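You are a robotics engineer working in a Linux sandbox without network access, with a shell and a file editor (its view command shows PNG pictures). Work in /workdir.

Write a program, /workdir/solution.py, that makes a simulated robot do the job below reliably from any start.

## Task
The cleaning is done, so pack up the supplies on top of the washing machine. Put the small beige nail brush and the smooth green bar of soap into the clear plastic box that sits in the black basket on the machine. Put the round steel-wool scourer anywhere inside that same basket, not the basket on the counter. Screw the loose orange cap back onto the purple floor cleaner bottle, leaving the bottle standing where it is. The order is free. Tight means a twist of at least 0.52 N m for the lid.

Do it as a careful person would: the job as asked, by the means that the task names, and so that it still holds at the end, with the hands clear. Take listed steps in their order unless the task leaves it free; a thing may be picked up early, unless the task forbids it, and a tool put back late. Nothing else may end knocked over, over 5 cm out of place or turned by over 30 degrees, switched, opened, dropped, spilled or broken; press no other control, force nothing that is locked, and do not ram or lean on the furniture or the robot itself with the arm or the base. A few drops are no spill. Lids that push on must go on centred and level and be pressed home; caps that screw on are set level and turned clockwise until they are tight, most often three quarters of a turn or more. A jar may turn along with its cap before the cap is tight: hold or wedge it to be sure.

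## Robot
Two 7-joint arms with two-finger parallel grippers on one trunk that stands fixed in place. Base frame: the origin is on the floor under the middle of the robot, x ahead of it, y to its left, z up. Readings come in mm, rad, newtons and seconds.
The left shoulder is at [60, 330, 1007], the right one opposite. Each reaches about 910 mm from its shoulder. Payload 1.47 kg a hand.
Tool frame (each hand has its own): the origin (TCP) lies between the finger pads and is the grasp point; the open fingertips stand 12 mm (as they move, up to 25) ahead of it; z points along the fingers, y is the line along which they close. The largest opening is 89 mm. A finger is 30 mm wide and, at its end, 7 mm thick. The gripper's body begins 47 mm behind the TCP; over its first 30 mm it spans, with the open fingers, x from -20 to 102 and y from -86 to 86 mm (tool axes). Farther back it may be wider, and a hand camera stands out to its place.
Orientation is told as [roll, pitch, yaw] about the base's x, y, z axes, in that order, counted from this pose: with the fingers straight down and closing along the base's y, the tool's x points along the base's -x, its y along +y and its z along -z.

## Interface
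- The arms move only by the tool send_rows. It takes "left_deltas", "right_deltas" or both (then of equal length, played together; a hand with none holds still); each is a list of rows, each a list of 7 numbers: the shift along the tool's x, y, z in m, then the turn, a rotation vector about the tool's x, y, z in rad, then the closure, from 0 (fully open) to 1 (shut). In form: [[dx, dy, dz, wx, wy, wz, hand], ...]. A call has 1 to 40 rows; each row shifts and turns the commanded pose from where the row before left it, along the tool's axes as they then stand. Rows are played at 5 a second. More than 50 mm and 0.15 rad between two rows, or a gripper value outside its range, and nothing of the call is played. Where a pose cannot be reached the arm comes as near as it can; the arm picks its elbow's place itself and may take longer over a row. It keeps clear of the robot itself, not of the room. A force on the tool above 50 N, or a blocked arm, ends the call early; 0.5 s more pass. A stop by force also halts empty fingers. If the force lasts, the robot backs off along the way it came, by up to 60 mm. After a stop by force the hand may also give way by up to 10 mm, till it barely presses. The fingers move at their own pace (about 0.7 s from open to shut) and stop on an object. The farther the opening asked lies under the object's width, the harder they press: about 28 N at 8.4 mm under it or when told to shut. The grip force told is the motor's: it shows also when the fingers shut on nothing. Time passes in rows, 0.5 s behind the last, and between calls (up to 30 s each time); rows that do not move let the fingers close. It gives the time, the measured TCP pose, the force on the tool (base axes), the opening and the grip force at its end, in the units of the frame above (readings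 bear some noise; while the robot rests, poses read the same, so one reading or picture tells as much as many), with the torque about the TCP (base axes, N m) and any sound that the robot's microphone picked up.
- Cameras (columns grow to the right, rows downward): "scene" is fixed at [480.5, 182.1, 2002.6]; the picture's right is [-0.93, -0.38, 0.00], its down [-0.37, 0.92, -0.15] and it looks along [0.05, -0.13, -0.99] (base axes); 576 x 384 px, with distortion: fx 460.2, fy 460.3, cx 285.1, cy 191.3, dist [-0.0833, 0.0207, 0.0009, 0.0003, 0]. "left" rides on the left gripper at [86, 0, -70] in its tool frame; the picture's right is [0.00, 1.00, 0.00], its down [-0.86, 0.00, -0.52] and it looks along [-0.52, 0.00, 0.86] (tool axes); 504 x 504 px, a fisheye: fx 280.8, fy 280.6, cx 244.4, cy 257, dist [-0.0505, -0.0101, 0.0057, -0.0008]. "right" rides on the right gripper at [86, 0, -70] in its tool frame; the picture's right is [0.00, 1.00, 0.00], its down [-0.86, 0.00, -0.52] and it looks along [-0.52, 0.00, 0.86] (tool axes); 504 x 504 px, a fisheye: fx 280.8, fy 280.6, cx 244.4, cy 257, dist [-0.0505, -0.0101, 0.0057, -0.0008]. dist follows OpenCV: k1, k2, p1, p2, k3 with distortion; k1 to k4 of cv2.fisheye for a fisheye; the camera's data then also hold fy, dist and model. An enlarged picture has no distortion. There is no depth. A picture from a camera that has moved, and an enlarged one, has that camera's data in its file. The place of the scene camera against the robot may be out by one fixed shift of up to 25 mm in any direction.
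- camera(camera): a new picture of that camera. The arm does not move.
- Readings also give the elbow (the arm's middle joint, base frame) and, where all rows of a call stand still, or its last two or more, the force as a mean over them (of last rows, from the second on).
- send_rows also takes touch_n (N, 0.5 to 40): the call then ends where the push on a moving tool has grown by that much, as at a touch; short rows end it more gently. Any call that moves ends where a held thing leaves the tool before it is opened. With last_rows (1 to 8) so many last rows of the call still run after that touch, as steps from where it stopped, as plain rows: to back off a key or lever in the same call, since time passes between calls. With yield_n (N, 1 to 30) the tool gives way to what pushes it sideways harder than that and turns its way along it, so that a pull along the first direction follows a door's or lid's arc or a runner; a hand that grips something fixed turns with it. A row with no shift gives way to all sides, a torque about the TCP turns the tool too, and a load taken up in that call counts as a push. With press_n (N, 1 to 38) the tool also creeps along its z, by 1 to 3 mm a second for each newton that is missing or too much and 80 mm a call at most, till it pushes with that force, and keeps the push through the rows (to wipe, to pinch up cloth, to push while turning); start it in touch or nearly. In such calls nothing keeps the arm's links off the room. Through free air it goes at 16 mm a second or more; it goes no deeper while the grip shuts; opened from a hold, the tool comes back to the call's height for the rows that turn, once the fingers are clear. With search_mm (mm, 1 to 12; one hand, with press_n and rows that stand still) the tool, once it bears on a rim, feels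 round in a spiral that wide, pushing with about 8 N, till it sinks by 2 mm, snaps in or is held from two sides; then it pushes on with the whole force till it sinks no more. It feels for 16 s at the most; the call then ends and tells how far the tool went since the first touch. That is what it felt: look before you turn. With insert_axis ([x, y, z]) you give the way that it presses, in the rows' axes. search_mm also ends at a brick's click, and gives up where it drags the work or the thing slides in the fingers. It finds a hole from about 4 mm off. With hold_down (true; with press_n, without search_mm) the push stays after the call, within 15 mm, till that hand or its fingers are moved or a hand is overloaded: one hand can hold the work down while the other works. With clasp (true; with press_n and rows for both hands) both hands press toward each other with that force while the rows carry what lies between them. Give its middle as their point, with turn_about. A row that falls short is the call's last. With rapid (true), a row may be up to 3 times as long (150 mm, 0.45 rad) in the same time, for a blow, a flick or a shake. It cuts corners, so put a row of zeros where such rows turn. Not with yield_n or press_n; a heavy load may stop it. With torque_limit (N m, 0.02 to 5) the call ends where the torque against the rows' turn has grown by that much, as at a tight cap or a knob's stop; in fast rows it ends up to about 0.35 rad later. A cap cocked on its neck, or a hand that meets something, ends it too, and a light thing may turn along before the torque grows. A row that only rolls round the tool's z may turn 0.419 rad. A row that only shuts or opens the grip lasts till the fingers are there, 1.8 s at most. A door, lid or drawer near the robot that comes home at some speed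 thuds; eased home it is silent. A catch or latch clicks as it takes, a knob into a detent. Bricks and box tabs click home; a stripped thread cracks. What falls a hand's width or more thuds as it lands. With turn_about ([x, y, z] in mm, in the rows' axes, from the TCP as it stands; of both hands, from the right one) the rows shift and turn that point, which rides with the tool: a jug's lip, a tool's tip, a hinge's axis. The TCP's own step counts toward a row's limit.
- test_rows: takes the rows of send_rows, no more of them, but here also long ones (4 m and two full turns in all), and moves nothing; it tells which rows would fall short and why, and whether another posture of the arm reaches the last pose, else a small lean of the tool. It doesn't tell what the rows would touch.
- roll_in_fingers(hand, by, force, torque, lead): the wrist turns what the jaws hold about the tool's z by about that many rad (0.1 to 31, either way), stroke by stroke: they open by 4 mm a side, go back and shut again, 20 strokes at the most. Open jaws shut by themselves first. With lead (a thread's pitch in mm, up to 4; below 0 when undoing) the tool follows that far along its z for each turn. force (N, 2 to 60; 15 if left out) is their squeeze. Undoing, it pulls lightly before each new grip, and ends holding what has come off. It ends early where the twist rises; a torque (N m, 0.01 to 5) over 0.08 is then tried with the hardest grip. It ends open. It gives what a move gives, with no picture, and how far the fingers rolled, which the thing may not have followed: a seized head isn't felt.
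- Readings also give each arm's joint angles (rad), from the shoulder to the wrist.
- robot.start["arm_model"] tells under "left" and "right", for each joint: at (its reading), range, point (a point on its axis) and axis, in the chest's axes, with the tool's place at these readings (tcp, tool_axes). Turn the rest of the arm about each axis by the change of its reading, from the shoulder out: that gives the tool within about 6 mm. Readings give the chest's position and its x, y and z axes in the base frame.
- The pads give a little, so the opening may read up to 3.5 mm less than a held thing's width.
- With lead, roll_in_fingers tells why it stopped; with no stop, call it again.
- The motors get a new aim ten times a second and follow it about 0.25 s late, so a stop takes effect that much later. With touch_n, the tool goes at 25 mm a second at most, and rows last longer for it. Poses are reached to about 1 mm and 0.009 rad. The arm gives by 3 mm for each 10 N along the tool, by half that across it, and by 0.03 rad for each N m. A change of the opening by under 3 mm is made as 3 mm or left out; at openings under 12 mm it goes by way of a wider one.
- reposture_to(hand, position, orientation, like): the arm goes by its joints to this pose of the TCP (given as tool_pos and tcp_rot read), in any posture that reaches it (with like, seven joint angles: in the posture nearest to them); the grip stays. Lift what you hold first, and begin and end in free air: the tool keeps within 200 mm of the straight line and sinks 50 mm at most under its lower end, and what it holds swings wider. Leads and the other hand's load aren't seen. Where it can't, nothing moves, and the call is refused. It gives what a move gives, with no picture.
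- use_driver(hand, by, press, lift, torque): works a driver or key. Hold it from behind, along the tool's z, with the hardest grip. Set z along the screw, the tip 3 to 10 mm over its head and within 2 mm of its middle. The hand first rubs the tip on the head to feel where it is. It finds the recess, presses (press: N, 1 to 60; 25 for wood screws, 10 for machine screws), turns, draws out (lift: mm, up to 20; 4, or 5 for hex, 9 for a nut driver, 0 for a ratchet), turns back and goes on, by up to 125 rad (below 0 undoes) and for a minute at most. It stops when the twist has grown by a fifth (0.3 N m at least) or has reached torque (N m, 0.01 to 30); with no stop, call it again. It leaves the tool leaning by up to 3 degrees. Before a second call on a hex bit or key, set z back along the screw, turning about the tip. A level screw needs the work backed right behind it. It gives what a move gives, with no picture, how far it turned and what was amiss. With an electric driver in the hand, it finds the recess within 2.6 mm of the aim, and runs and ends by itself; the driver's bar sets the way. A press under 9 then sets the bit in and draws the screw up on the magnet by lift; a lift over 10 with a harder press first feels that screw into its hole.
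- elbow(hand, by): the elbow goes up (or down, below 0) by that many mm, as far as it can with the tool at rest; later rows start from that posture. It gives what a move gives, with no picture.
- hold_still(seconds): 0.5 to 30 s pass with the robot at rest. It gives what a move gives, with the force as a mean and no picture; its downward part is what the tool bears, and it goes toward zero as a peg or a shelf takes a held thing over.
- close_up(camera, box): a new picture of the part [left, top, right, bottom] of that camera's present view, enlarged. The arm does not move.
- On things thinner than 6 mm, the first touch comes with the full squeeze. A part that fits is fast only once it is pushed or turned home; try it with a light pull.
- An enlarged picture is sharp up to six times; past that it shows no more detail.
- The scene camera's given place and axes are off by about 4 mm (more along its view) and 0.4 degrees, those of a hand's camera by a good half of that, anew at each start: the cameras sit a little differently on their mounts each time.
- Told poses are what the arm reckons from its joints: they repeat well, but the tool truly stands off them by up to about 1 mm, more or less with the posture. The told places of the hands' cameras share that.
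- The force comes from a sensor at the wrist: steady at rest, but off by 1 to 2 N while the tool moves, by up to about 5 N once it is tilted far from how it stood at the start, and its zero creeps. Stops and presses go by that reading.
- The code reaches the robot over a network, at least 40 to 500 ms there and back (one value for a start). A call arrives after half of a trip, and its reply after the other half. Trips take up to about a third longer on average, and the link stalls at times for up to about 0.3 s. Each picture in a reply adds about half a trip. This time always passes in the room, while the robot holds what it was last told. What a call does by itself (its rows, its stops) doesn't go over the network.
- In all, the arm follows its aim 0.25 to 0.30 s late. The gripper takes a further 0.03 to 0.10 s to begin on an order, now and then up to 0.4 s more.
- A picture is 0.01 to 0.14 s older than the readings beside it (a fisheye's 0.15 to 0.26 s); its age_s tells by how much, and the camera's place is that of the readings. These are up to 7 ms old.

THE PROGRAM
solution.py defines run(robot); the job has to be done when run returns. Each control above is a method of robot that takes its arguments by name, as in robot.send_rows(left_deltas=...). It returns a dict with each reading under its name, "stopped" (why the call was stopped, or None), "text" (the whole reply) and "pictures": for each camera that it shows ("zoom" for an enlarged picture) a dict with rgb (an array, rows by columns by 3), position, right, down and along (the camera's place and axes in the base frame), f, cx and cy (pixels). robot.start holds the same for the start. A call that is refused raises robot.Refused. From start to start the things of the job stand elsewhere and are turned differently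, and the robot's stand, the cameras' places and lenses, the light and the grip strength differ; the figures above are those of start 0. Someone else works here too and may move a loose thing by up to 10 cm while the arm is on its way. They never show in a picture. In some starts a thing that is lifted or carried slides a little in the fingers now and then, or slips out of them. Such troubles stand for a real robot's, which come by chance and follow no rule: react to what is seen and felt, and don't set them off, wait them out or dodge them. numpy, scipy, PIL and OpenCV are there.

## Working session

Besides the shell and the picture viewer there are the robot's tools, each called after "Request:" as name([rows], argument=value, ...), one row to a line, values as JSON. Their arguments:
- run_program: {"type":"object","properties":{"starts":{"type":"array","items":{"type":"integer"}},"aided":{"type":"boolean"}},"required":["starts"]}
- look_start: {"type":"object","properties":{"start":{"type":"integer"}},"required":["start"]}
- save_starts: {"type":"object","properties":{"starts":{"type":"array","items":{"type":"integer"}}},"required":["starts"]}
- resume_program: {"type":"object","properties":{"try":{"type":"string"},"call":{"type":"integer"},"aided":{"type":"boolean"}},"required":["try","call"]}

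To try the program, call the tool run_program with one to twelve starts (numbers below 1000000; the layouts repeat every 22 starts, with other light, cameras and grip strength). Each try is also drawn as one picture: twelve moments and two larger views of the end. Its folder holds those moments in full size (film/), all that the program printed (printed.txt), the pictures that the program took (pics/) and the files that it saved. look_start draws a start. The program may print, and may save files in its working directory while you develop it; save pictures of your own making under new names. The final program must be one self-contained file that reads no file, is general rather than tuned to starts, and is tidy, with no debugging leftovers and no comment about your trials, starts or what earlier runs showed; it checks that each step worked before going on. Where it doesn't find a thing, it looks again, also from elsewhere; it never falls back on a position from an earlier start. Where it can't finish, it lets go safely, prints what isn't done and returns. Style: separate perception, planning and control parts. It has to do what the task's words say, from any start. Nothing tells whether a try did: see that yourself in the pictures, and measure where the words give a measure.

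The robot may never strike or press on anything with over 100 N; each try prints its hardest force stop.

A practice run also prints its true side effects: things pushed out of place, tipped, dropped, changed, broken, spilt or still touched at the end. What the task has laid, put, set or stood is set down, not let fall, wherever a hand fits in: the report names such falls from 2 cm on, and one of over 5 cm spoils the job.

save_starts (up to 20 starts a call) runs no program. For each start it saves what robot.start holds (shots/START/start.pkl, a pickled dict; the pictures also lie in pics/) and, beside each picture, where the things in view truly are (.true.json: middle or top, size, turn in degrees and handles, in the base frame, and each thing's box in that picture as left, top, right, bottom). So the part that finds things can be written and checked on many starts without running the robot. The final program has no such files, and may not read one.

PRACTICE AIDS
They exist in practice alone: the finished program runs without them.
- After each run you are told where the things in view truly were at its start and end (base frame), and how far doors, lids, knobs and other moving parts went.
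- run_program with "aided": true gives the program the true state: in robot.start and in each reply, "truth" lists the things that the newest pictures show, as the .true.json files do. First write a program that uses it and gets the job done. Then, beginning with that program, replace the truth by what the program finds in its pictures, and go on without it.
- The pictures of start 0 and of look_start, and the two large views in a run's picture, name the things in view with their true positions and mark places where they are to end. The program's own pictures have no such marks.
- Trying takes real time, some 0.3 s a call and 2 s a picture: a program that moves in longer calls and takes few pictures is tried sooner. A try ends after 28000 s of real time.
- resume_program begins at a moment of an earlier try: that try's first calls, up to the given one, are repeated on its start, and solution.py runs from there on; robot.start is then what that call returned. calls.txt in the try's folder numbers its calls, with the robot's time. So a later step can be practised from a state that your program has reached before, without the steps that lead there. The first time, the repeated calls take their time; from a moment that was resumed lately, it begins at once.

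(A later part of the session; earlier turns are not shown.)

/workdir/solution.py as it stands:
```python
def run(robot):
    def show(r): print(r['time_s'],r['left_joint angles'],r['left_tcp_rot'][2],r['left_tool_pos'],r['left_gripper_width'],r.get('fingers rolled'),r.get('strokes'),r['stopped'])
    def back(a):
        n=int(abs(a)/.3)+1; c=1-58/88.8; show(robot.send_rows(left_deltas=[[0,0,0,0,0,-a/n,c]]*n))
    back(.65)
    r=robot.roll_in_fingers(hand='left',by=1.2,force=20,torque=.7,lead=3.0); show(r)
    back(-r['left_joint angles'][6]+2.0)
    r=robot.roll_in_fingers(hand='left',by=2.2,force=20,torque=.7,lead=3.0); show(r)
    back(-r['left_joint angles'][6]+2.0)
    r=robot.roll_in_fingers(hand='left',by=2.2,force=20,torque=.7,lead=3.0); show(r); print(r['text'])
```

Request:
resume_program(try="013_start100", call=51, aided=true)

```text
start 100: the program ran to its end; ended at 83 s after 6 calls; force stops 0; side effects: floor cleaner is still touched; picture: runs/016_start100/film.png
truly, at the start (base frame, mm): nail brush middle [740.0, -160.0, 867.0], turned 90.0 degrees; clear box top [759.0, 187.0, 858.0], turned 18.0 degrees; bar of soap middle [489.0, -161.0, 867.0], turned 92.0 degrees; steel scourer middle [452.0, 13.0, 867.0], turned 109.0 degrees; spare basket middle [765.0, 164.0, 923.0], turned 18.0 degrees; cleaner bottle middle [444.0, 209.0, 975.0], turned -3.0 degrees; washer power button middle [438.0, -52.0, 850.0], slid to -0.0 (shut 0.0, open 2.0); washer start button middle [457.0, -87.0, 850.0], slid to -0.0 (shut 0.0, open 2.0); lid middle [450.0, 110.0, 862.0], turned 0.0 degrees
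truly, at the end (base frame, mm): nail brush middle [740.0, -160.0, 867.0], turned 90.0 degrees; clear box top [759.0, 187.0, 858.0], turned 18.0 degrees; bar of soap middle [489.0, -161.0, 867.0], turned 92.0 degrees; steel scourer middle [452.0, 13.0, 867.0], turned 109.0 degrees; spare basket middle [765.0, 164.0, 923.0], turned 18.0 degrees; cleaner bottle middle [442.0, 208.0, 974.0], turned -6.0 degrees; lid middle [442.0, 208.0, 1090.0], turned 79.0 degrees; washer power button middle [438.0, -52.0, 850.0], slid to -0.0 (shut 0.0, open 2.0); washer start button middle [457.0, -87.0, 850.0], slid to -0.0 (shut 0.0, open 2.0); washing machine lid middle [702.0, 79.0, 843.0], turned to -0.0 degrees (shut 0.0, open 98.0); clear plastic box middle [759.0, 187.0, 887.0], turned 18.0 degrees; spare checked cloth middle [793.0, 45.0, 933.0], its own corners [[695.0, 9.0, 861.0], [885.0, 72.0, 859.0], [881.0, 95.0, 894.0], [686.0, 38.0, 895.0]], 16% lying open
truly, parts that move: washer power button slides from 0 (shut) to 2 (open) mm: -0 at the start, -0 to -0 on the way, -0 at the end; washer start button slides from 0 (shut) to 2 (open) mm: -0 at the start, -0 to -0 on the way, -0 at the end; washing machine lid turns from 0 (shut) to 98 (open) degrees: -0 at the start, -0 to -0 on the way, -0 at the end
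54.0 [0.637, -0.265, -0.276, 1.895, -0.073, 1.504, -0.023] 2.744 [440.9, 208.8, 1109.6] 58.0 None None None
61.2 [0.6, -0.257, -0.248, 1.888, -0.065, 1.51, -1.234] 1.541 [442.0, 209.1, 1109.7] 58.4 1.204 2 None
64.0 [0.201, -0.253, 0.087, 1.894, 0.024, 1.503, 1.923] -1.501 [442.0, 209.4, 1109.7] 58.4 None None None
72.1 [0.33, -0.239, -0.019, 1.883, -0.005, 1.504, -0.253] 2.574 [444.1, 207.6, 1109.4] 58.4 2.199 2 None
74.3 [0.077, -0.253, 0.197, 1.892, 0.051, 1.499, 1.95] -1.456 [443.3, 207.5, 1109.1] 58.4 None None None
82.8 [0.298, -0.243, 0.01, 1.887, 0.005, 1.506, -0.209] 2.625 [442.8, 207.1, 1108.6] 59.2 2.199 2 None
time_s: 82.8
left_tool_pos: [442.8, 207.1, 1108.6]
left_tcp_rot: [0.004, -0.007, 2.625]
left_wrist_force: [-0.2, 0.1, -0.1]
left_mean force: [-0.27, 0.13, 0.08]
left_ft_torque: [-0.01, -0.03, 0.0]
left_gripper_width: 59.2
left_finger_force: 0.1
left_joint angles: [0.298, -0.243, 0.01, 1.887, 0.005, 1.506, -0.209]
left_elbow: [42.0, 335.1, 1303.8]
right_tool_pos: [426.7, 209.0, 983.7]
right_tcp_rot: [0.018, -1.304, -0.037]
right_wrist_force: [-1.8, 2.3, 0.6]
right_mean force: [-0.91, 1.88, 0.53]
right_ft_torque: [-0.05, 0.14, -0.21]
right_gripper_width: 60.0
right_finger_force: 27.9
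right_joint angles: [1.26, 0.487, 0.037, 1.747, -1.524, 1.216, -0.948]
right_elbow: [114.1, -155.0, 1240.9]
chest position: [-0.1, 0.1, 1007.0]
chest axes: [[1.0, 0.0, 0.0], [0.0, 1.0, 0.0], [0.0, 0.0, 1.0]]
fingers rolled: 2.199
strokes: 2
```

```bash
cd /workdir && wc -l src/*.py && cat build.sh
```

```text
   20 src/a_head.py
   47 src/b_things.py
  109 src/c_geometry.py
  166 src/d1_view.py
  236 src/d2_find.py
  147 src/d3_eyes.py
  148 src/e1_kinematics.py
  223 src/e2_world.py
  233 src/e3_carry.py
   91 src/e4_bottle.py
   89 src/f1_control.py
  216 src/f2_skills.py
  138 src/z_run.py
 1863 total
#!/bin/bash
# build.sh [dev file ...]: solution.py from src (plus dev additions)
cd /workdir; cat src/*.py "$@" > solution.py; python3 -m py_compile solution.py && wc -l solution.py
```

```bash
cd /workdir && cat src/a_head.py src/b_things.py src/c_geometry.py src/d1_view.py
```

```text
"""Pack up the cleaning supplies on the washing machine and cap the floor cleaner.

Parts: what is known of the things, geometry, perception, planning, control, and the job itself.
Lengths are in mm, angles in rad, forces in N, and everything is in the robot's base frame.
"""
import itertools
from dataclasses import dataclass, field, replace

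import cv2
import numpy as np
from scipy import ndimage
from scipy.spatial.transform import Rotation

HANDS = ("left", "right")
OTHER = {"left": "right", "right": "left"}
CAMERAS = ("scene", *HANDS)


class Trouble(Exception):
    """A step did not go as planned."""


# ======================================================================================
# What the things are like
# ======================================================================================

TOP_Z = 850.0                          # height of the machine's top
MACHINE_HALF = (280.0, 297.0)          # half its depth (front to back) and half its width
BACK_GAP, SIDE_GAP = 45.0, 170.0       # room between it and the walls behind it and to its left
COUNTER_GAP, COUNTER_Z = 90.0, 1130.0  # room to its right, and the height of the clutter there
LID_HANDLE = (-152.0, 0.0, 40.0, 105.0, 9.0)   # middle (u, v), half sizes and height of the lid's raised handle

BOX_FLOOR_Z, BOX_RIM_Z = 858.0, 920.0
BOX_FLOOR_HALF, BOX_RIM_HALF, BOX_CORNER = (84.5, 49.5), (94.5, 59.5), 20.0
BASKET_FLOOR_Z, BASKET_RIM_Z = 855.0, 996.0
BASKET_FLOOR_HALF, BASKET_RIM_HALF, BASKET_CORNER = (138.0, 102.0), (156.0, 120.0), 58.0
BASKET_HANDLE_REACH = 191.0
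BOX_OFFSET = 24.0                      # the cloth leaves the box this far off the basket's middle
CLOTH_HALF_LENGTH, CLOTH_BULGE = 120.0, 8.0

NECK_Z = 1098.0
MOUTH_HEIGHT, MOUTH_RADIUS = 234.5, 16.5
# height above the machine, half-width and half-thickness of the bottle
BOTTLE_PROFILE = np.array([(0, 46.2, 27.7), (8, 47.7, 28), (80, 50, 29), (120, 50.6, 29.7), (145, 50, 30.5), (165, 47, 29.2),
                           (185, 38.8, 26), (205, 27.5, 21.3), (222, 16.5, 16.5), (MOUTH_HEIGHT, 16, 16)])


@dataclass(frozen=True)
class Shape:
    """A small thing as it lies: a slab with rounded corners."""
    length: float
    width: float
    height: float
    corner: float
    grip_height: float     # where the pads are to press on it
    tip_height: float      # how far over its underside the fingertips stay
    profile: tuple = ()    # heights on its coloured part, each with how far the side is set in there

    @property
    def round(self):
        return self.length == self.width


SHAPES = {"soap": Shape(87, 56.6, 30, 22.5, 15, 6, ((0, 10), (2, 5), (7, 1.5), (15, 0), (23, 1.5), (28, 5), (30, 10))),
          "brush": Shape(95, 36, 34, 12, 22, 11, ((18, 1), (20, 0), (31, 0), (34, 3))),
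          "cap": Shape(38.8, 38.8, 24, 19.4, 14, 6, ((0, 0), (22, 0), (23.4, 0.6), (24, 2))),
          "scourer": Shape(74, 74, 35, 37, 17, 7)}


# ======================================================================================
# Geometry
# ======================================================================================

X, Y, Z = np.eye(3)
FINGERS_DOWN = np.diag([-1.0, 1.0, -1.0])


def turn(axis, angle):
    """Rotation matrices about one unit axis, for an angle or an array of angles."""
    k = np.cross(np.eye(3), axis)
    angle = np.asarray(angle, float)[..., None, None]
    return np.eye(3) + np.sin(angle) * k + (1 - np.cos(angle)) * (k @ k)


def tool_axes(yaw, pitch=0.0, roll=0.0):
    """Tool orientation over a thing whose length lies along yaw: pitched about the closing line, then rolled."""
    return turn(Z, yaw) @ turn(X, roll) @ turn(Y, pitch) @ FINGERS_DOWN


def roll_pitch_yaw(axes):
    """A tool orientation as the robot tells it."""
    spin = axes @ FINGERS_DOWN
    yaw = np.arctan2(spin[1, 0], spin[0, 0])
    rest = turn(Z, -yaw) @ spin
    return [float(np.arctan2(-rest[1, 2], rest[1, 1])), float(np.arctan2(-rest[2, 0], rest[0, 0])), float(yaw)]


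def rotation_between(start, end):
    """Rotation vector(s), in base axes, that take one orientation to another."""
    return Rotation.from_matrix(end @ np.swapaxes(start, -1, -2)).as_rotvec()


def wrap(angle, period=2 * np.pi):
    return (angle + period / 2) % period - period / 2


def unit(vector):
    return vector / np.linalg.norm(vector, axis=-1, keepdims=True)


def outline_distance(u, v, half_u, half_v, corner):
    """Signed distance from a rounded rectangle's outline; below zero inside."""
    du, dv = np.abs(u) - half_u + corner, np.abs(v) - half_v + corner
    return np.hypot(np.maximum(du, 0), np.maximum(dv, 0)) + np.minimum(np.maximum(du, dv), 0) - corner


def outline(half_u, half_v, corner, spacing):
    """Evenly spaced points on a rounded rectangle, and its outward normals there."""
    angles = np.concatenate([np.linspace(k, k + 1, 12) for k in range(4)]) * np.pi / 2
    signs = np.repeat([(1, 1), (-1, 1), (-1, -1), (1, -1)], 12, axis=0)
    normals = np.stack([np.cos(angles), np.sin(angles)], 1)
    dense = np.hstack([signs * (half_u - corner, half_v - corner) + corner * normals, normals])
    dense = np.vstack([dense, dense[:1]])
    along = np.r_[0, np.cumsum(np.linalg.norm(np.diff(dense[:, :2], axis=0), axis=1) + 1e-9)]
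    at = np.linspace(0, along[-1], int(np.ceil(along[-1] / spacing)), endpoint=False)
    even = np.stack([np.interp(at, along, column) for column in dense.T], 1)
    return even[:, :2], unit(even[:, 2:])


@dataclass(frozen=True)
class Place:
    """Where something stands, seen from above, and the height of what it stands on."""
    x: float
    y: float
    yaw: float = 0.0
    z: float = TOP_Z

    @property
    def xy(self):
        return np.array([self.x, self.y])

    def local(self, points):
        """Coordinates of points along and across this place's direction."""
        dx, dy = points[..., 0] - self.x, points[..., 1] - self.y
        c, s = np.cos(self.yaw), np.sin(self.yaw)
        return c * dx + s * dy, c * dy - s * dx

    def point(self, u, v, z):
        """Base-frame point(s) at u along and v across this place's direction, at height z."""
        c, s = np.cos(self.yaw), np.sin(self.yaw)
        return np.stack(np.broadcast_arrays(self.x + c * u - s * v, self.y + s * u + c * v, z), -1).astype(float)

    def shifted(self, u, v, yaw=0.0, z=None):
        x, y, _ = self.point(u, v, 0.0)
        return Place(float(x), float(y), self.yaw + yaw, self.z if z is None else z)


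def place_of(position, axes, z):
    """The place of something whose length lies along the first of its axes."""
    return Place(float(position[0]), float(position[1]), float(np.arctan2(axes[1, 0], axes[0, 0])), z)


def apart(one, other):
    """How far two places are apart, seen from above."""
    return float(np.linalg.norm(one.xy - other.xy))


def twist(old, new):
    """The least turn from one place to another for something that looks the same from both ends."""
    return float(wrap(new.yaw - old.yaw, np.pi))


def moved_with(pose, old, new):
    """A pose (position, axes) that has gone along with something from its old place to its new one."""
    spin = turn(Z, twist(old, new))
    return new.point(0, 0, 0) + spin @ (pose[0] - old.point(0, 0, 0)), spin @ pose[1]


# ======================================================================================
# Perception: pictures, top views and contours
# ======================================================================================

class View:
    """One picture with its camera. Colour is told as tone, redness and blueness, all of them logarithms."""

    def __init__(self, picture, shift=(0.0, 0.0, 0.0), tint=(0.0, 0.0)):
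        self.axes = Rotation.from_matrix(np.array([picture["right"], picture["down"], picture["along"]], float)).as_matrix()
        self.eye = np.array(picture["position"], float) + shift @ self.axes
        self.focal = np.array([picture["f"], picture.get("fy", picture["f"])], float)
        self.middle = np.array([picture["cx"], picture["cy"]], float)
        self.model, self.dist = picture.get("model"), picture.get("dist")
        rgb = np.asarray(picture["rgb"], np.float32) + 4
        self.size = np.array(rgb.shape[1::-1])
        self.tone = np.log(rgb.mean(2))
        logs = np.log(cv2.GaussianBlur(rgb, (0, 0), 0.8))
        self.redness = logs[..., 0] - logs[..., 1] - np.float32(tint[0])
        self.blueness = logs[..., 2] - logs[..., 1] - np.float32(tint[1])
        self.colour = np.dstack([0.5 * self.tone, 2 * self.redness, 0.6 * self.blueness])

    def project(self, points):
        """Pixel (column, row) of base-frame points."""
        local = (points - self.eye) @ self.axes.T
        flat = local[..., :2] / np.maximum(local[..., 2:], 1e-3)
        radius = np.linalg.norm(flat, axis=-1, keepdims=True) + 1e-9
        if self.model == "fisheye":
            angle = np.arctan(radius)
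            flat = flat / radius * angle * np.polyval([*self.dist[::-1], 1], angle ** 2)
        elif self.model:
            k1, k2, p1, p2, k3 = self.dist
            squared = np.minimum(radius, 1.2) ** 2
            flat = flat * (np.polyval([k3, k2, k1, 1], squared) + 2 * flat @ [[p2], [p1]]) + squared * (p2, p1)
        return flat * self.focal + self.middle

    def margin(self, points):
        """How far inside the picture points lie, in pixels."""
        pixels = self.project(points)
        inside = np.minimum(pixels, self.size - 1 - pixels).min(-1)
        if self.model == "fisheye":
            inside = np.minimum(inside, 0.56 * self.size[0] - np.linalg.norm(pixels - self.middle, axis=-1))
        return inside

    def scale(self, point):
        """Pixels for each mm at a point."""
        across = np.cross(unit(point - self.eye), self.axes[:2])
        return float(np.linalg.norm(self.project(point + across) - self.project(point), axis=1).mean())


def sample(image, pixels):
    """An image's values at pixels (rows, columns, 2)."""
    pixels = np.clip(pixels, -10, 5000).astype(np.float32)
    return cv2.remap(image, pixels[..., 0], pixels[..., 1], cv2.INTER_LINEAR, borderMode=cv2.BORDER_REPLICATE)


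class TopView:
    """A square of the level plane at height z round a place, as a picture shows it, in cells."""

    def __init__(self, view, place, half, z, cell):
        self.view, self.place, self.cell = view, place, cell
        self.u, self.v = grid(half, cell)
        self.points = place.point(self.u, self.v, z)
        self.pixels, self.seen = view.project(self.points), view.margin(self.points) > 0

    def of(self, image):
        blur = 0.4 * self.cell * self.view.scale(self.points[len(self.u) // 2, len(self.u) // 2])
        return sample(cv2.GaussianBlur(image, (0, 0), min(blur, 8)) if blur > 0.6 else image, self.pixels)

    def smooth(self, values, width):
        return cv2.GaussianBlur(values, (0, 0), width / self.cell)

    def match(self, values, pattern):
        """How well a pattern fits the values with its middle at each cell."""
        return cv2.filter2D(np.float32(values * self.seen), -1, np.float32(pattern), borderType=cv2.BORDER_CONSTANT)

    def scan(self, layers, patterns, half, yaws):
        """The best fit at each cell of patterns(u, v), one for each layer, turned by any of the yaws; and that yaw."""
        u, v = grid(half, self.cell)
        turned = (patterns(*Place(0, 0, yaw).local(np.stack([u, v], -1))) for yaw in yaws)
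        scores = np.array([sum(map(self.match, layers, pattern)) for pattern in turned])
        return scores.max(0), np.asarray(yaws)[scores.argmax(0)]

    def peaks(self, score, yaw, spacing, count=1):
        """The best cells as (score, place), each at least so far from the others."""
        score, yaw, found = score.copy(), np.broadcast_to(yaw, score.shape), []
        while len(found) < count and score.max() > 0:
            at = np.unravel_index(score.argmax(), score.shape)
            distance = np.hypot(self.u - self.u[at], self.v - self.v[at])
            weight = np.maximum(score - 0.9 * score[at], 0) * (distance < 3 * self.cell)
            u, v = (np.average(axis, weights=weight) for axis in (self.u, self.v))
            found.append((float(score[at]), self.place.shifted(u, v, yaw[at])))
            score[distance < spacing] = 0
        return found


def grid(half, cell):
    steps = np.arange(-(half // cell), half // cell + 1) * cell
    return np.meshgrid(steps, steps, indexing="ij")


def band(distance, start, end):
    """Weights that add up to one over the cells whose distance lies between start and end."""
    weights = np.clip(np.minimum(distance - start, end - distance) / 3 + 0.5, 0, 1)
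    return weights / weights.sum()


def ramp(values, zero, one):
    return np.clip((values - zero) / (one - zero), 0, 1)


def contour_marks(view, image, model, values, spread, reach, line):
    """Where an image has an edge (or a bright line) near the outline of a convex model.

    For spots all round the outline: how each moves outward with the model's values, how far out
    the edge lies, both in mm, and how clear it is, from 0 to 1.
    """
    nudges = 0.01 * np.vstack([np.zeros(len(spread)), np.diag(spread)])
    points = np.array([model(values + nudge) for nudge in nudges])
    middle = points[0].mean(0)
    frame = np.linalg.svd([middle - view.eye])[2]
    local = (points[0] - view.eye) @ frame.T
    flat = 1000 * local[:, 1:] / local[:, :1]
    hull = cv2.convexHull(np.float32(flat), returnPoints=False)[:, 0]
    hull = np.r_[hull, hull[0]]
    along = np.r_[0, np.cumsum(np.linalg.norm(np.diff(flat[hull], axis=0), axis=1))]
    side, share = np.divmod(np.interp(np.linspace(0, along[-1], 100, endpoint=False), along, np.arange(len(hull))), 1)
    starts, ends = points[:, hull[side.astype(int)]], points[:, hull[side.astype(int) + 1]]
    spots = starts + share[:, None] * (ends - starts)
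    normals = unit(np.cross(ends[0] - starts[0], spots[0] - view.eye))
    normals *= np.sign(((spots[0] - middle) * normals).sum(1, keepdims=True))
    motion = ((spots[1:] - spots[0]) * normals).sum(2).T / (0.01 * spread)

    pixel = 1 / view.scale(middle)
    step = max(reach / 16, 0.35 * pixel)
    width, count = max(round(max(0.2 * reach, 1.3 * pixel) / step), 2), max(int(reach / step), 4)
    offsets = step * np.arange(-count - 2 * width, count + 2 * width + 1)
    profile = sample(image, view.project(spots[0, :, None] + offsets[:, None] * normals[:, None]))
    profile = ndimage.gaussian_filter1d(profile, width / 2.5, axis=1)
    if line:
        strength = profile[:, 2 * width:-2 * width] - np.maximum(profile[:, :-4 * width], profile[:, 4 * width:])
    else:
        strength = profile[:, width:-3 * width] - profile[:, 3 * width:-width]
        strength = np.linalg.norm(strength, axis=2) if strength.ndim == 3 else strength
    offsets = offsets[2 * width:-2 * width]
    best = (strength * (1 - 0.4 * (offsets / offsets[-1]) ** 2)).argmax(1)
    peak = strength[np.arange(len(best)), best]
    summit = np.maximum(strength - 0.7 * peak[:, None], 1e-6) * (np.abs(offsets - offsets[best, None]) < 2 * width * step)
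    return motion, summit @ offsets / summit.sum(1), ramp(peak, 0.08, 0.4) * (view.margin(spots[0]) > 2), np.full(len(best), pixel)


def fit_contour(sights, model, guess, spread, reaches=(12, 6, 3, 2), line=False):
    """Fit a convex model's values to (view, image) pairs; also gives the share of its outline that is borne out."""
    guess, spread = np.array(guess, float), np.array(spread, float)
    values = guess.copy()
    for reach in reaches:
        marks = [contour_marks(view, image, model, values, spread, reach, line) for view, image in sights]
        motion, offset, clarity, pixel = map(np.concatenate, zip(*marks))
        tolerance, change = 0.35 * reach + 0.5 * pixel, np.zeros(len(values))
        for looseness in (3, 2, 1.5, 1, 1):
            support = clarity / (1 + ((offset - motion @ change) / (looseness * tolerance)) ** 2) ** 2
            weighted = motion.T * support / (1 + pixel ** 2) / 4
            change = np.linalg.solve(weighted @ motion + np.diag(spread ** -2.0), weighted @ offset + (guess - values) / spread ** 2)
        values += change
    return values, float(support.mean())
```

```bash
cd /workdir && cat src/d2_find.py src/d3_eyes.py
```

```text
# ======================================================================================
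# Perception: finding the machine and what stands on it
# ======================================================================================

# The fields of the machine's top in the order that they cover each other: from u to u, from v to v, tone and blueness.
TOP_FIELDS = ((-277, 280, -287, 308, 0.9, -0.4), (-179, 223, -222, 237, -0.7, -0.1), (118, 223, -222, 237, -0.5, 0.7),
              (223, 280, -222, 237, 0.6, 0.1), (-262, -180, -220, 222, 0.6, 0.1), (-179, -99, -205, 225, 0.1, 0.2),
              (-227, -192, -95, 52, -0.9, 0.1), (-179, -105, -95, 110, 1.2, 0.0), (-147, -115, -85, 100, -1.0, 0.4))


def locate_machine(view, near, reach, yaws, cell):
    """The best fit of the fields of the machine's top within reach of a place: (score, place)."""
    top = TopView(view, near, reach + 400, TOP_Z + 2, cell)

    def detail(values):
        return np.clip(top.smooth(values, 0.8 * cell) - top.smooth(values, 6 * cell), -0.5, 0.5)

    def patterns(u, v):
        painted = np.zeros((2, *u.shape), np.float32)
        for u0, u1, v0, v1, *colour in TOP_FIELDS:
            cover = ramp(np.minimum(u - u0, u1 - u), -cell / 2, cell / 2) * ramp(np.minimum(v - v0, v1 - v), -cell / 2, cell / 2)
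            painted += cover * (np.reshape(colour, (2, 1, 1)) - painted)
        details = np.array([detail(layer) for layer in painted])
        return details / (details ** 2).sum()

    score, yaw = top.scan([detail(top.of(view.tone)), detail(top.of(view.blueness))], patterns, 440, yaws)
    return top.peaks(score * (np.hypot(top.u, top.v) < reach), yaw, reach)[0]


def colour_cast(view, machine):
    """The redness and blueness that a camera shows for the white handle of the machine's lid."""
    bar = machine.point(*np.meshgrid(np.arange(-173, -155, 4), np.arange(-80, 100, 6)), TOP_Z + 7)
    tone, redness, blueness = (sample(layer, view.project(bar)) for layer in (view.tone, view.redness, view.blueness))
    bright = tone >= np.percentile(tone, 65)
    return np.array([np.median(redness[bright]), np.median(blueness[bright])])


def likeness(view, name):
    """How much each pixel has the colour of a thing, from 0 to 1."""
    red, blue = view.redness, view.blueness
    if name == "soap":
        return ramp(np.minimum(-red, 0.05 - blue), 0.0, 0.25)
    if name == "bottle":
        return ramp(np.minimum(1.4 * red, blue), 0.05, 0.4)
    bright = ramp(view.tone - np.log(0.5 * np.exp(np.percentile(view.tone, 90)) + 60), -1.5, -0.9)
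    if name == "cap":
        return ramp(np.minimum(2.2 * red, -blue), 0.35, 0.8) * bright
    return ramp(red + 0.3 * blue, -0.02, 0.11) * ramp(blue, -0.03, -0.2) * ramp(blue, -0.95, -0.7) * bright


def speckle(top):
    """How strongly the tone varies round each cell, and that variation's doubled direction as a complex number."""
    tone = top.of(top.view.tone)
    du, dv = np.gradient(tone - top.smooth(tone, 3 * top.cell))
    total, straight, slanted = (top.smooth(part, 2.2 * top.cell) for part in (du * du + dv * dv, du * du - dv * dv, 2 * du * dv))
    return total, straight + 1j * slanted


def grey_speckle(view):
    """How much each pixel looks like steel wool from afar: grey, not black, and speckled rather than striped."""
    du, dv = np.gradient(cv2.GaussianBlur(view.tone, (0, 0), 0.7))
    total, straight, slanted = (cv2.GaussianBlur(part, (0, 0), 1.5) for part in (du * du + dv * dv, du * du - dv * dv, 2 * du * dv))
    speckled = ramp(np.sqrt(np.maximum(total - np.hypot(straight, slanted), 0)), 0.005, 0.03)
    tinted = np.hypot(cv2.GaussianBlur(view.redness, (0, 0), 1), 0.5 * cv2.GaussianBlur(view.blueness, (0, 0), 1))
    level = view.tone - np.percentile(view.tone, 90)
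    return speckled * ramp(tinted, 0.14, 0.06) * ramp(cv2.GaussianBlur(level, (0, 0), 1.5), -2.0, -1.4)


def fit_scourer(view, guess, reach):
    """The middle from which the scourer's wires run out to all sides: (share of its ring that shows them, place)."""
    top = TopView(view, guess, reach + 40, guess.z + 29, max(0.5, 0.9 / view.scale(guess.point(0, 0, guess.z))))
    total, direction = speckle(top)
    direction /= total + 0.03 ** 2
    u, v = grid(38, top.cell)
    angle = np.arctan2(v, u)
    sectors = []
    for middle in np.arange(6) * np.pi / 3:
        weights = band(np.hypot(u, v), 12, 33) * (np.abs(wrap(angle - middle)) < np.pi / 6) * 6
        sectors.append(-top.match(direction.real, weights * np.cos(2 * angle)) - top.match(direction.imag, weights * np.sin(2 * angle)))
    score = np.sort(sectors, 0)[:4].mean(0) * (np.hypot(top.u, top.v) < reach)
    return (top.peaks(score, 0.0, reach) or [(0.0, guess)])[0]


def skin(name):
    """Points on the coloured part of a thing, from the middle of its underside."""
    shape = SHAPES[name]
    rim, normals = outline(shape.length / 2, shape.width / 2, shape.corner, 3.0)
    return np.vstack([np.column_stack([rim - inset * normals, np.full(len(rim), height)]) for height, inset in shape.profile])


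def bottle_skin(place):
    """Points on the bottle; its body is a little squarer than an ellipse."""
    angle = np.linspace(0, 2 * np.pi, 48, endpoint=False)
    height, half_u, half_v = BOTTLE_PROFILE.T[..., None]
    power = np.where(half_u > half_v, 0.8, 1.0)
    u, v = (half * np.sign(wave) * np.abs(wave) ** power for half, wave in ((half_u, np.cos(angle)), (half_v, np.sin(angle))))
    return place.point(u, v, place.z + height).reshape(-1, 3)


def past_bottle(view, bottle):
    """Which pixels the bottle, with its orange label, does not cover."""
    mask = np.ones(view.tone.shape, np.float32)
    if bottle is not None:
        points = bottle_skin(bottle)
        points = points[view.margin(points) > -60]
        if len(points):
            cv2.fillConvexPoly(mask, cv2.convexHull(np.int32(view.project(points))), 0)
    return mask


def spot_thing(view, world, name, near, reach, count=1):
    """Where on the machine a picture has a thing's colour and shape, or the scourer's speckle: (score, place), best first."""
    shape = SHAPES[name]
    top = TopView(view, near, reach + 70, near.z + 0.7 * shape.height, 3.0)
    image = (grey_speckle(view) if name == "scourer" else likeness(view, name)) * past_bottle(view, world.bottle)

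    def patterns(u, v):
        distance = outline_distance(u, v, shape.length / 2, shape.width / 2, shape.corner)
        return [band(distance, -99, -3) - 0.7 * band(distance, 6, 18)]

    score, yaw = top.scan([top.of(image)], patterns, 66, [0.0] if shape.round else np.arange(18) * np.pi / 18)
    inside = (world.top_gap(top.points * (1, 1, 0)) < 0) & (np.hypot(top.u, top.v) < reach)
    return top.peaks(score * inside, yaw, 55.0, count)


def fit_solid(view, name, model, guess, spread):
    """Fit a thing's pose by its colour, then by the sharpest edges: (share of its outline that has the colour's edge, values)."""
    values, share = fit_contour([(view, likeness(view, name))], model, guess, spread, (14, 7, 3))
    return share, fit_contour([(view, view.colour)], model, values, spread, (2, 1.3))[0]


def fit_thing(view, name, guess):
    """Where a thing lies, near a guess: (share, place)."""
    points = skin(name)
    share, (x, y, _, yaw, *_) = fit_solid(
        view, name, lambda p: points @ (turn(Z, p[3]) @ turn(Y, p[4]) @ turn(X, p[5])).T + p[:3],
        (guess.x, guess.y, guess.z, guess.yaw, 0, 0), (15, 15, 3, 0.3, 0.06, 0.03))
    return share, Place(x, y, guess.yaw if SHAPES[name].round else yaw, guess.z)


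def fit_held(view, grip, position, axes):
    """How a thing sits in the fingers of a tool at this pose: (share, grip)."""
    points = skin(grip.name)

    def slid(p):
        return replace(grip, foot=turn(Y, p[3]) @ grip.foot + p[:3], axes=turn(Y, p[3]) @ grip.axes)

    def model(p):
        return position + (slid(p).foot + points @ slid(p).axes.T) @ axes.T

    starts = [(0, 0, 0, 0), (0, 0, 0, 0.2), (0, 0, 0, -0.2), (0, 0, 0, 0.4), (0, 0, 0, -0.4), (14, 0, 0, 0), (-14, 0, 0, 0), (0, 0, 12, 0)]
    fits = [fit_solid(view, grip.name, model, start, (8, 3, 5, 0.06)) for start in starts]
    share, values = max(fits, key=lambda fit: fit[0] - 0.25 * abs(fit[1][3]) - 0.003 * np.linalg.norm(fit[1][:3]))
    return share, slid(values)


def bright_lines(top):
    tone = top.of(top.view.tone)
    return ramp(tone - cv2.morphologyEx(tone, cv2.MORPH_OPEN, np.ones((5, 5))), 0.1, 0.7)


def locate_box(view, near, reach, yaws):
    """The best match of the clear box's bright rim: (score, place)."""
    top = TopView(view, near, reach + 130, BOX_RIM_Z, 3.0)

    def patterns(u, v):
        distance = outline_distance(u, v, *BOX_RIM_HALF, BOX_CORNER)
        return [band(distance, -4, 4) - band(np.abs(distance), 9, 20)]

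    score, yaw = top.scan([bright_lines(top)], patterns, 130, yaws)
    return (top.peaks(score * (np.hypot(top.u, top.v) < reach), yaw, reach) or [(0.0, near)])[0]


def fit_box(view, guess):
    rim = outline(*BOX_RIM_HALF, BOX_CORNER, 4.0)[0]
    (x, y, yaw, _), share = fit_contour([(view, view.tone)], lambda p: Place(*p[:3]).point(*rim.T, p[3]),
                                        (guess.x, guess.y, guess.yaw, BOX_RIM_Z), (15, 15, 0.2, 1.5), (14, 8, 5, 5), line=True)
    return share, Place(x, y, yaw)


def locate_basket(view, box):
    """The basket round the box, from above: dark up to its rim, with the striped cloth across one long side."""
    top = TopView(view, box, 290, BASKET_RIM_Z, 3.0)
    plain = cv2.medianBlur(top.of(view.tone), 5)
    edges = np.clip(plain - top.smooth(plain, 9), -0.2, 0.2) * 5
    cream = ramp(top.of(view.blueness), -0.05, -0.2) * ramp(top.of(view.redness), 0.12, 0.04)

    def patterns(u, v):
        distance = outline_distance(u, v, *BASKET_RIM_HALF, BASKET_CORNER) - 4
        cloth = (np.abs(u) < CLOTH_HALF_LENGTH - 15) & (v > 0)
        return [(band(distance, 0, 10) - band(distance, -10, 0)) * ~cloth, 8 * band(distance, -16, 4) * cloth]

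    found = []
    for side in (0, np.pi):
        score, yaw = top.scan([edges, bright_lines(top) * cream], patterns, 220, side + np.radians(np.arange(-12, 13, 4)))
        usual = box.shifted(0, 0, side).shifted(0, BOX_OFFSET)
        off = np.hypot(*usual.local(top.points))
        score = 1 + score - np.minimum(off / 50, 0.4) - 2 * np.abs(yaw - side)
        found += [(fit, usual if apart(place, usual) < 20 else place) for fit, place in top.peaks(score * (off < 60), yaw, 60)]
    return max(found, key=lambda peak: peak[0])[1]


def fit_bottle(views, guess, yaws=(0.0,), reaches=(12, 6, 4)):
    """Where the bottle stands, near a guess: (share, place)."""
    sights = [(view, likeness(view, "bottle")) for view in views]

    def model(p):
        points = bottle_skin(Place(*p[:3]))
        return points + np.outer(points[:, 2] - TOP_Z - 130, (p[3], p[4], 0))

    fits = [fit_contour(sights, model, (guess.x, guess.y, guess.yaw + yaw, 0, 0), (25, 25, 0.6, 0.015, 0.015), reaches) for yaw in yaws]
    values, share = max(fits, key=lambda fit: fit[1])
    return share, Place(*values[:3])


def locate_bottle(views, near, reach):
    """The place where all views show purple from the bottle's foot up to its neck: (share, place)."""
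    score = 0
    for view in views:
        purple = likeness(view, "bottle")
        for height, radius in ((8, 30), (160, 30), (222, 20)):
            top = TopView(view, near, reach + 40, TOP_Z + height, 5.0)
            score = score + top.match(top.of(purple), band(np.hypot(*grid(40, 5.0)), -9, radius))
    found = top.peaks(score * (np.hypot(top.u, top.v) < reach), 0.0, reach)
    return fit_bottle(views, found[0][1], np.arange(4) * np.pi / 4, (30, 20, 12, 6, 4)) if found else (0.0, near)


def fit_mouth(view, bottle):
    """The middle of the bottle's open mouth: (share of its rim that is seen, point)."""
    rim = outline(MOUTH_RADIUS, MOUTH_RADIUS, MOUTH_RADIUS, 1.5)[0] @ np.eye(2, 3)
    fits = [fit_contour([(view, view.colour)], lambda p: rim + p, bottle.point(u, v, bottle.z + MOUTH_HEIGHT), (8, 8, 2), (5, 3, 2, 1.3))
            for u, v in ((0, 0), (5, 0), (-5, 0), (0, 5), (0, -5))]
    middle, share = max(fits, key=lambda fit: fit[1])
    return share, middle


# ======================================================================================
# Perception: keeping track of the scene
# ======================================================================================

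class Camera:
    """One camera with its latest whole view, and what has been learnt of its shift (in its own axes) and its tint."""

    def __init__(self, body, name):
        self.body, self.name = body, name
        self.shift, self.tint = np.zeros(3), np.zeros(2)
        self.view = View(body.readings["pictures"][name])

    def look(self):
        self.view = View(self.body.call("camera", camera=self.name)["pictures"][self.name], self.shift, self.tint)

    def close_up(self, point, radius):
        """An enlarged view of a ball round a point, or the whole view if the point is not well inside it."""
        if self.view.margin(point) < 12:
            return self.view
        middle, half = self.view.project(point), max(radius * self.view.scale(point), 32)
        box = np.clip([middle - half, middle + half], 0, self.view.size - 1).astype(int).ravel().tolist()
        return View(self.body.call("close_up", camera=self.name, box=box)["pictures"]["zoom"], self.shift, self.tint)

    def surer(self, known, seen):
        """The place to keep: the distant scene camera overrules what is known only where something has clearly moved."""
        unmoved = known is not None and apart(known, seen) < 14 and abs(twist(known, seen)) < 0.25
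        return known if self.name == "scene" and unmoved else seen


class Eyes:
    """Looks with the robot's cameras and keeps the world up to date."""

    def __init__(self, body):
        self.body = body
        self.cameras = {name: Camera(body, name) for name in CAMERAS}
        self.world = World(self.calibrate())

    def calibrate(self):
        """Find the machine, and by it each camera's tint and the scene camera's shift against the robot."""
        for camera in self.cameras.values():
            score, rough = locate_machine(camera.view, Place(550, 0), 550, np.radians(np.arange(-90, 91, 4)), 10.0)
            if score > 0.25:
                break
        else:
            raise Trouble("the washing machine is not to be seen")
        rough = locate_machine(camera.view, rough, 50, np.radians(np.arange(-3, 3.5, 0.5)), 4.0)[1]
        fits = {name: locate_machine(camera.view, rough, 50, [0.0], 4.0) for name, camera in self.cameras.items()}
        for name, camera in self.cameras.items():
            camera.tint = colour_cast(camera.view, fits[name][1])
        trust = [1e-4 if name == "scene" else max(score - 0.15, 0) for name, (score, _) in fits.items()]
        middle = np.average([place.xy for _, place in fits.values()], 0, trust)
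        scene = self.cameras["scene"]
        scene.shift = scene.view.axes[:, :2] @ (middle - fits["scene"][1].xy)
        return Place(*middle, rough.yaw)

    def missing(self, names, cameras=CAMERAS):
        """Look with the cameras in turn for all that is named; gives what none of them shows."""
        for camera in map(self.cameras.get, cameras):
            if names:
                camera.look()
                names = [name for name in names if not self.find(camera, name)]
        return names

    def find(self, camera, name):
        if name == "box":
            return self.find_box(camera)
        return self.find_bottle(camera) if name == "bottle" else self.find_thing(camera, name)

    def find_box(self, camera):
        world, known = self.world, self.world.box
        searches = [(known, 130, np.arange(-32, 33, 4))] if known else []
        for near, reach, yaws in searches + [(world.machine, 330, np.arange(0, 180, 4))]:
            score, guess = locate_box(camera.view, near, reach, np.radians(yaws))
            share, box = fit_box(camera.view, guess)
            if score > 0.15 and share > 0.36:
                if known:
                    world.move_box(camera.surer(known, box))
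                else:
                    world.box, world.basket = box, locate_basket(camera.view, box)
                return True
        return False

    def find_bottle(self, camera):
        world, known = self.world, self.world.bottle
        fits = [fit_bottle([camera.view], known)] if known else []
        share, guess = max(fits + [locate_bottle([camera.view], world.machine, 400)], key=lambda fit: fit[0])
        if share > 0.2:
            share, guess = fit_bottle([camera.close_up(guess.point(0, 0, TOP_Z + 130), 150)], guess, (0.0, 0.3, -0.3))
        if share > 0.35:
            world.bottle = camera.surer(known, guess)
        return share > 0.35 or (share > 0.25 and known is not None and apart(known, guess) < 15)

    def check_bottle(self):
        """Measure the bottle with both hands' cameras, which see it from two sides."""
        if not self.missing(["bottle"], [*HANDS, "scene"]):
            for hand in HANDS:
                self.cameras[hand].look()
            share, bottle = fit_bottle([self.cameras[hand].view for hand in HANDS], self.world.bottle, (0.0, 0.2, -0.2))
            if share > 0.28:
                self.world.bottle = bottle
                return
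        raise Trouble("the bottle is no longer there")

    def find_thing(self, camera, name):
        world, known, shape = self.world, self.world.things.get(name), SHAPES[name]
        count, least_score, least_share = (6, 0.0, 0.18) if name == "scourer" else (2, 0.35, 0.5)
        for near, reach in ([(known, 130)] if known else []) + [(world.machine, 400)]:
            guesses = [place for score, place in spot_thing(camera.view, world, name, near, reach, count) if score > least_score]
            for guess in [known] * (name == "scourer" and near is known) + guesses:
                guess = guess if guess is known else replace(guess, z=world.support_z(guess.xy))
                view = camera.close_up(guess.point(0, 0, guess.z + shape.height / 2), shape.length / 2 + 32)
                share, place = fit_scourer(view, guess, 30) if name == "scourer" else fit_thing(view, name, guess)
                if share > least_share:
                    world.things[name] = camera.surer(known, place)
                    return True
        return False

    def check_grip(self, hand, grip):
        """How a thing now sits in the fingers, by the hand's latest view; as they centre it, it shows that camera's shift too."""
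        if grip.name == "scourer":
            return grip
        camera, (position, axes) = self.cameras[hand], self.body.pose(hand)
        view = camera.close_up(position + axes @ grip.middle, 40) if grip.name == "cap" else camera.view
        share, seen = fit_held(view, grip, position, axes)
        if share < 0.3:
            return grip
        aside = np.clip(camera.shift[0] - seen.foot[1], -5, 5) - camera.shift[0]
        camera.shift[0] += aside
        camera.view.eye += aside * camera.view.axes[0]
        return replace(seen, foot=seen.foot * (1, 0, 1))

    def mouth(self, hand):
        """The middle of the bottle's open mouth, by the hand's latest view."""
        bottle = self.world.bottle
        share, middle = fit_mouth(self.cameras[hand].close_up(bottle.point(0, 0, TOP_Z + MOUTH_HEIGHT), 40), bottle)
        if share < 0.5:
            raise Trouble("the bottle's mouth is not to be seen")
        return middle

    def sees_cap_on(self, name):
        """Whether a camera shows the cap on the bottle's neck."""
        camera, neck = self.cameras[name], replace(self.world.bottle, z=NECK_Z - CAP_SINK)
        camera.look()
        share, place = fit_thing(camera.close_up(neck.point(0, 0, neck.z + 12), 45), "cap", neck)
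        return share > 0.45 and apart(place, neck) < 15
```

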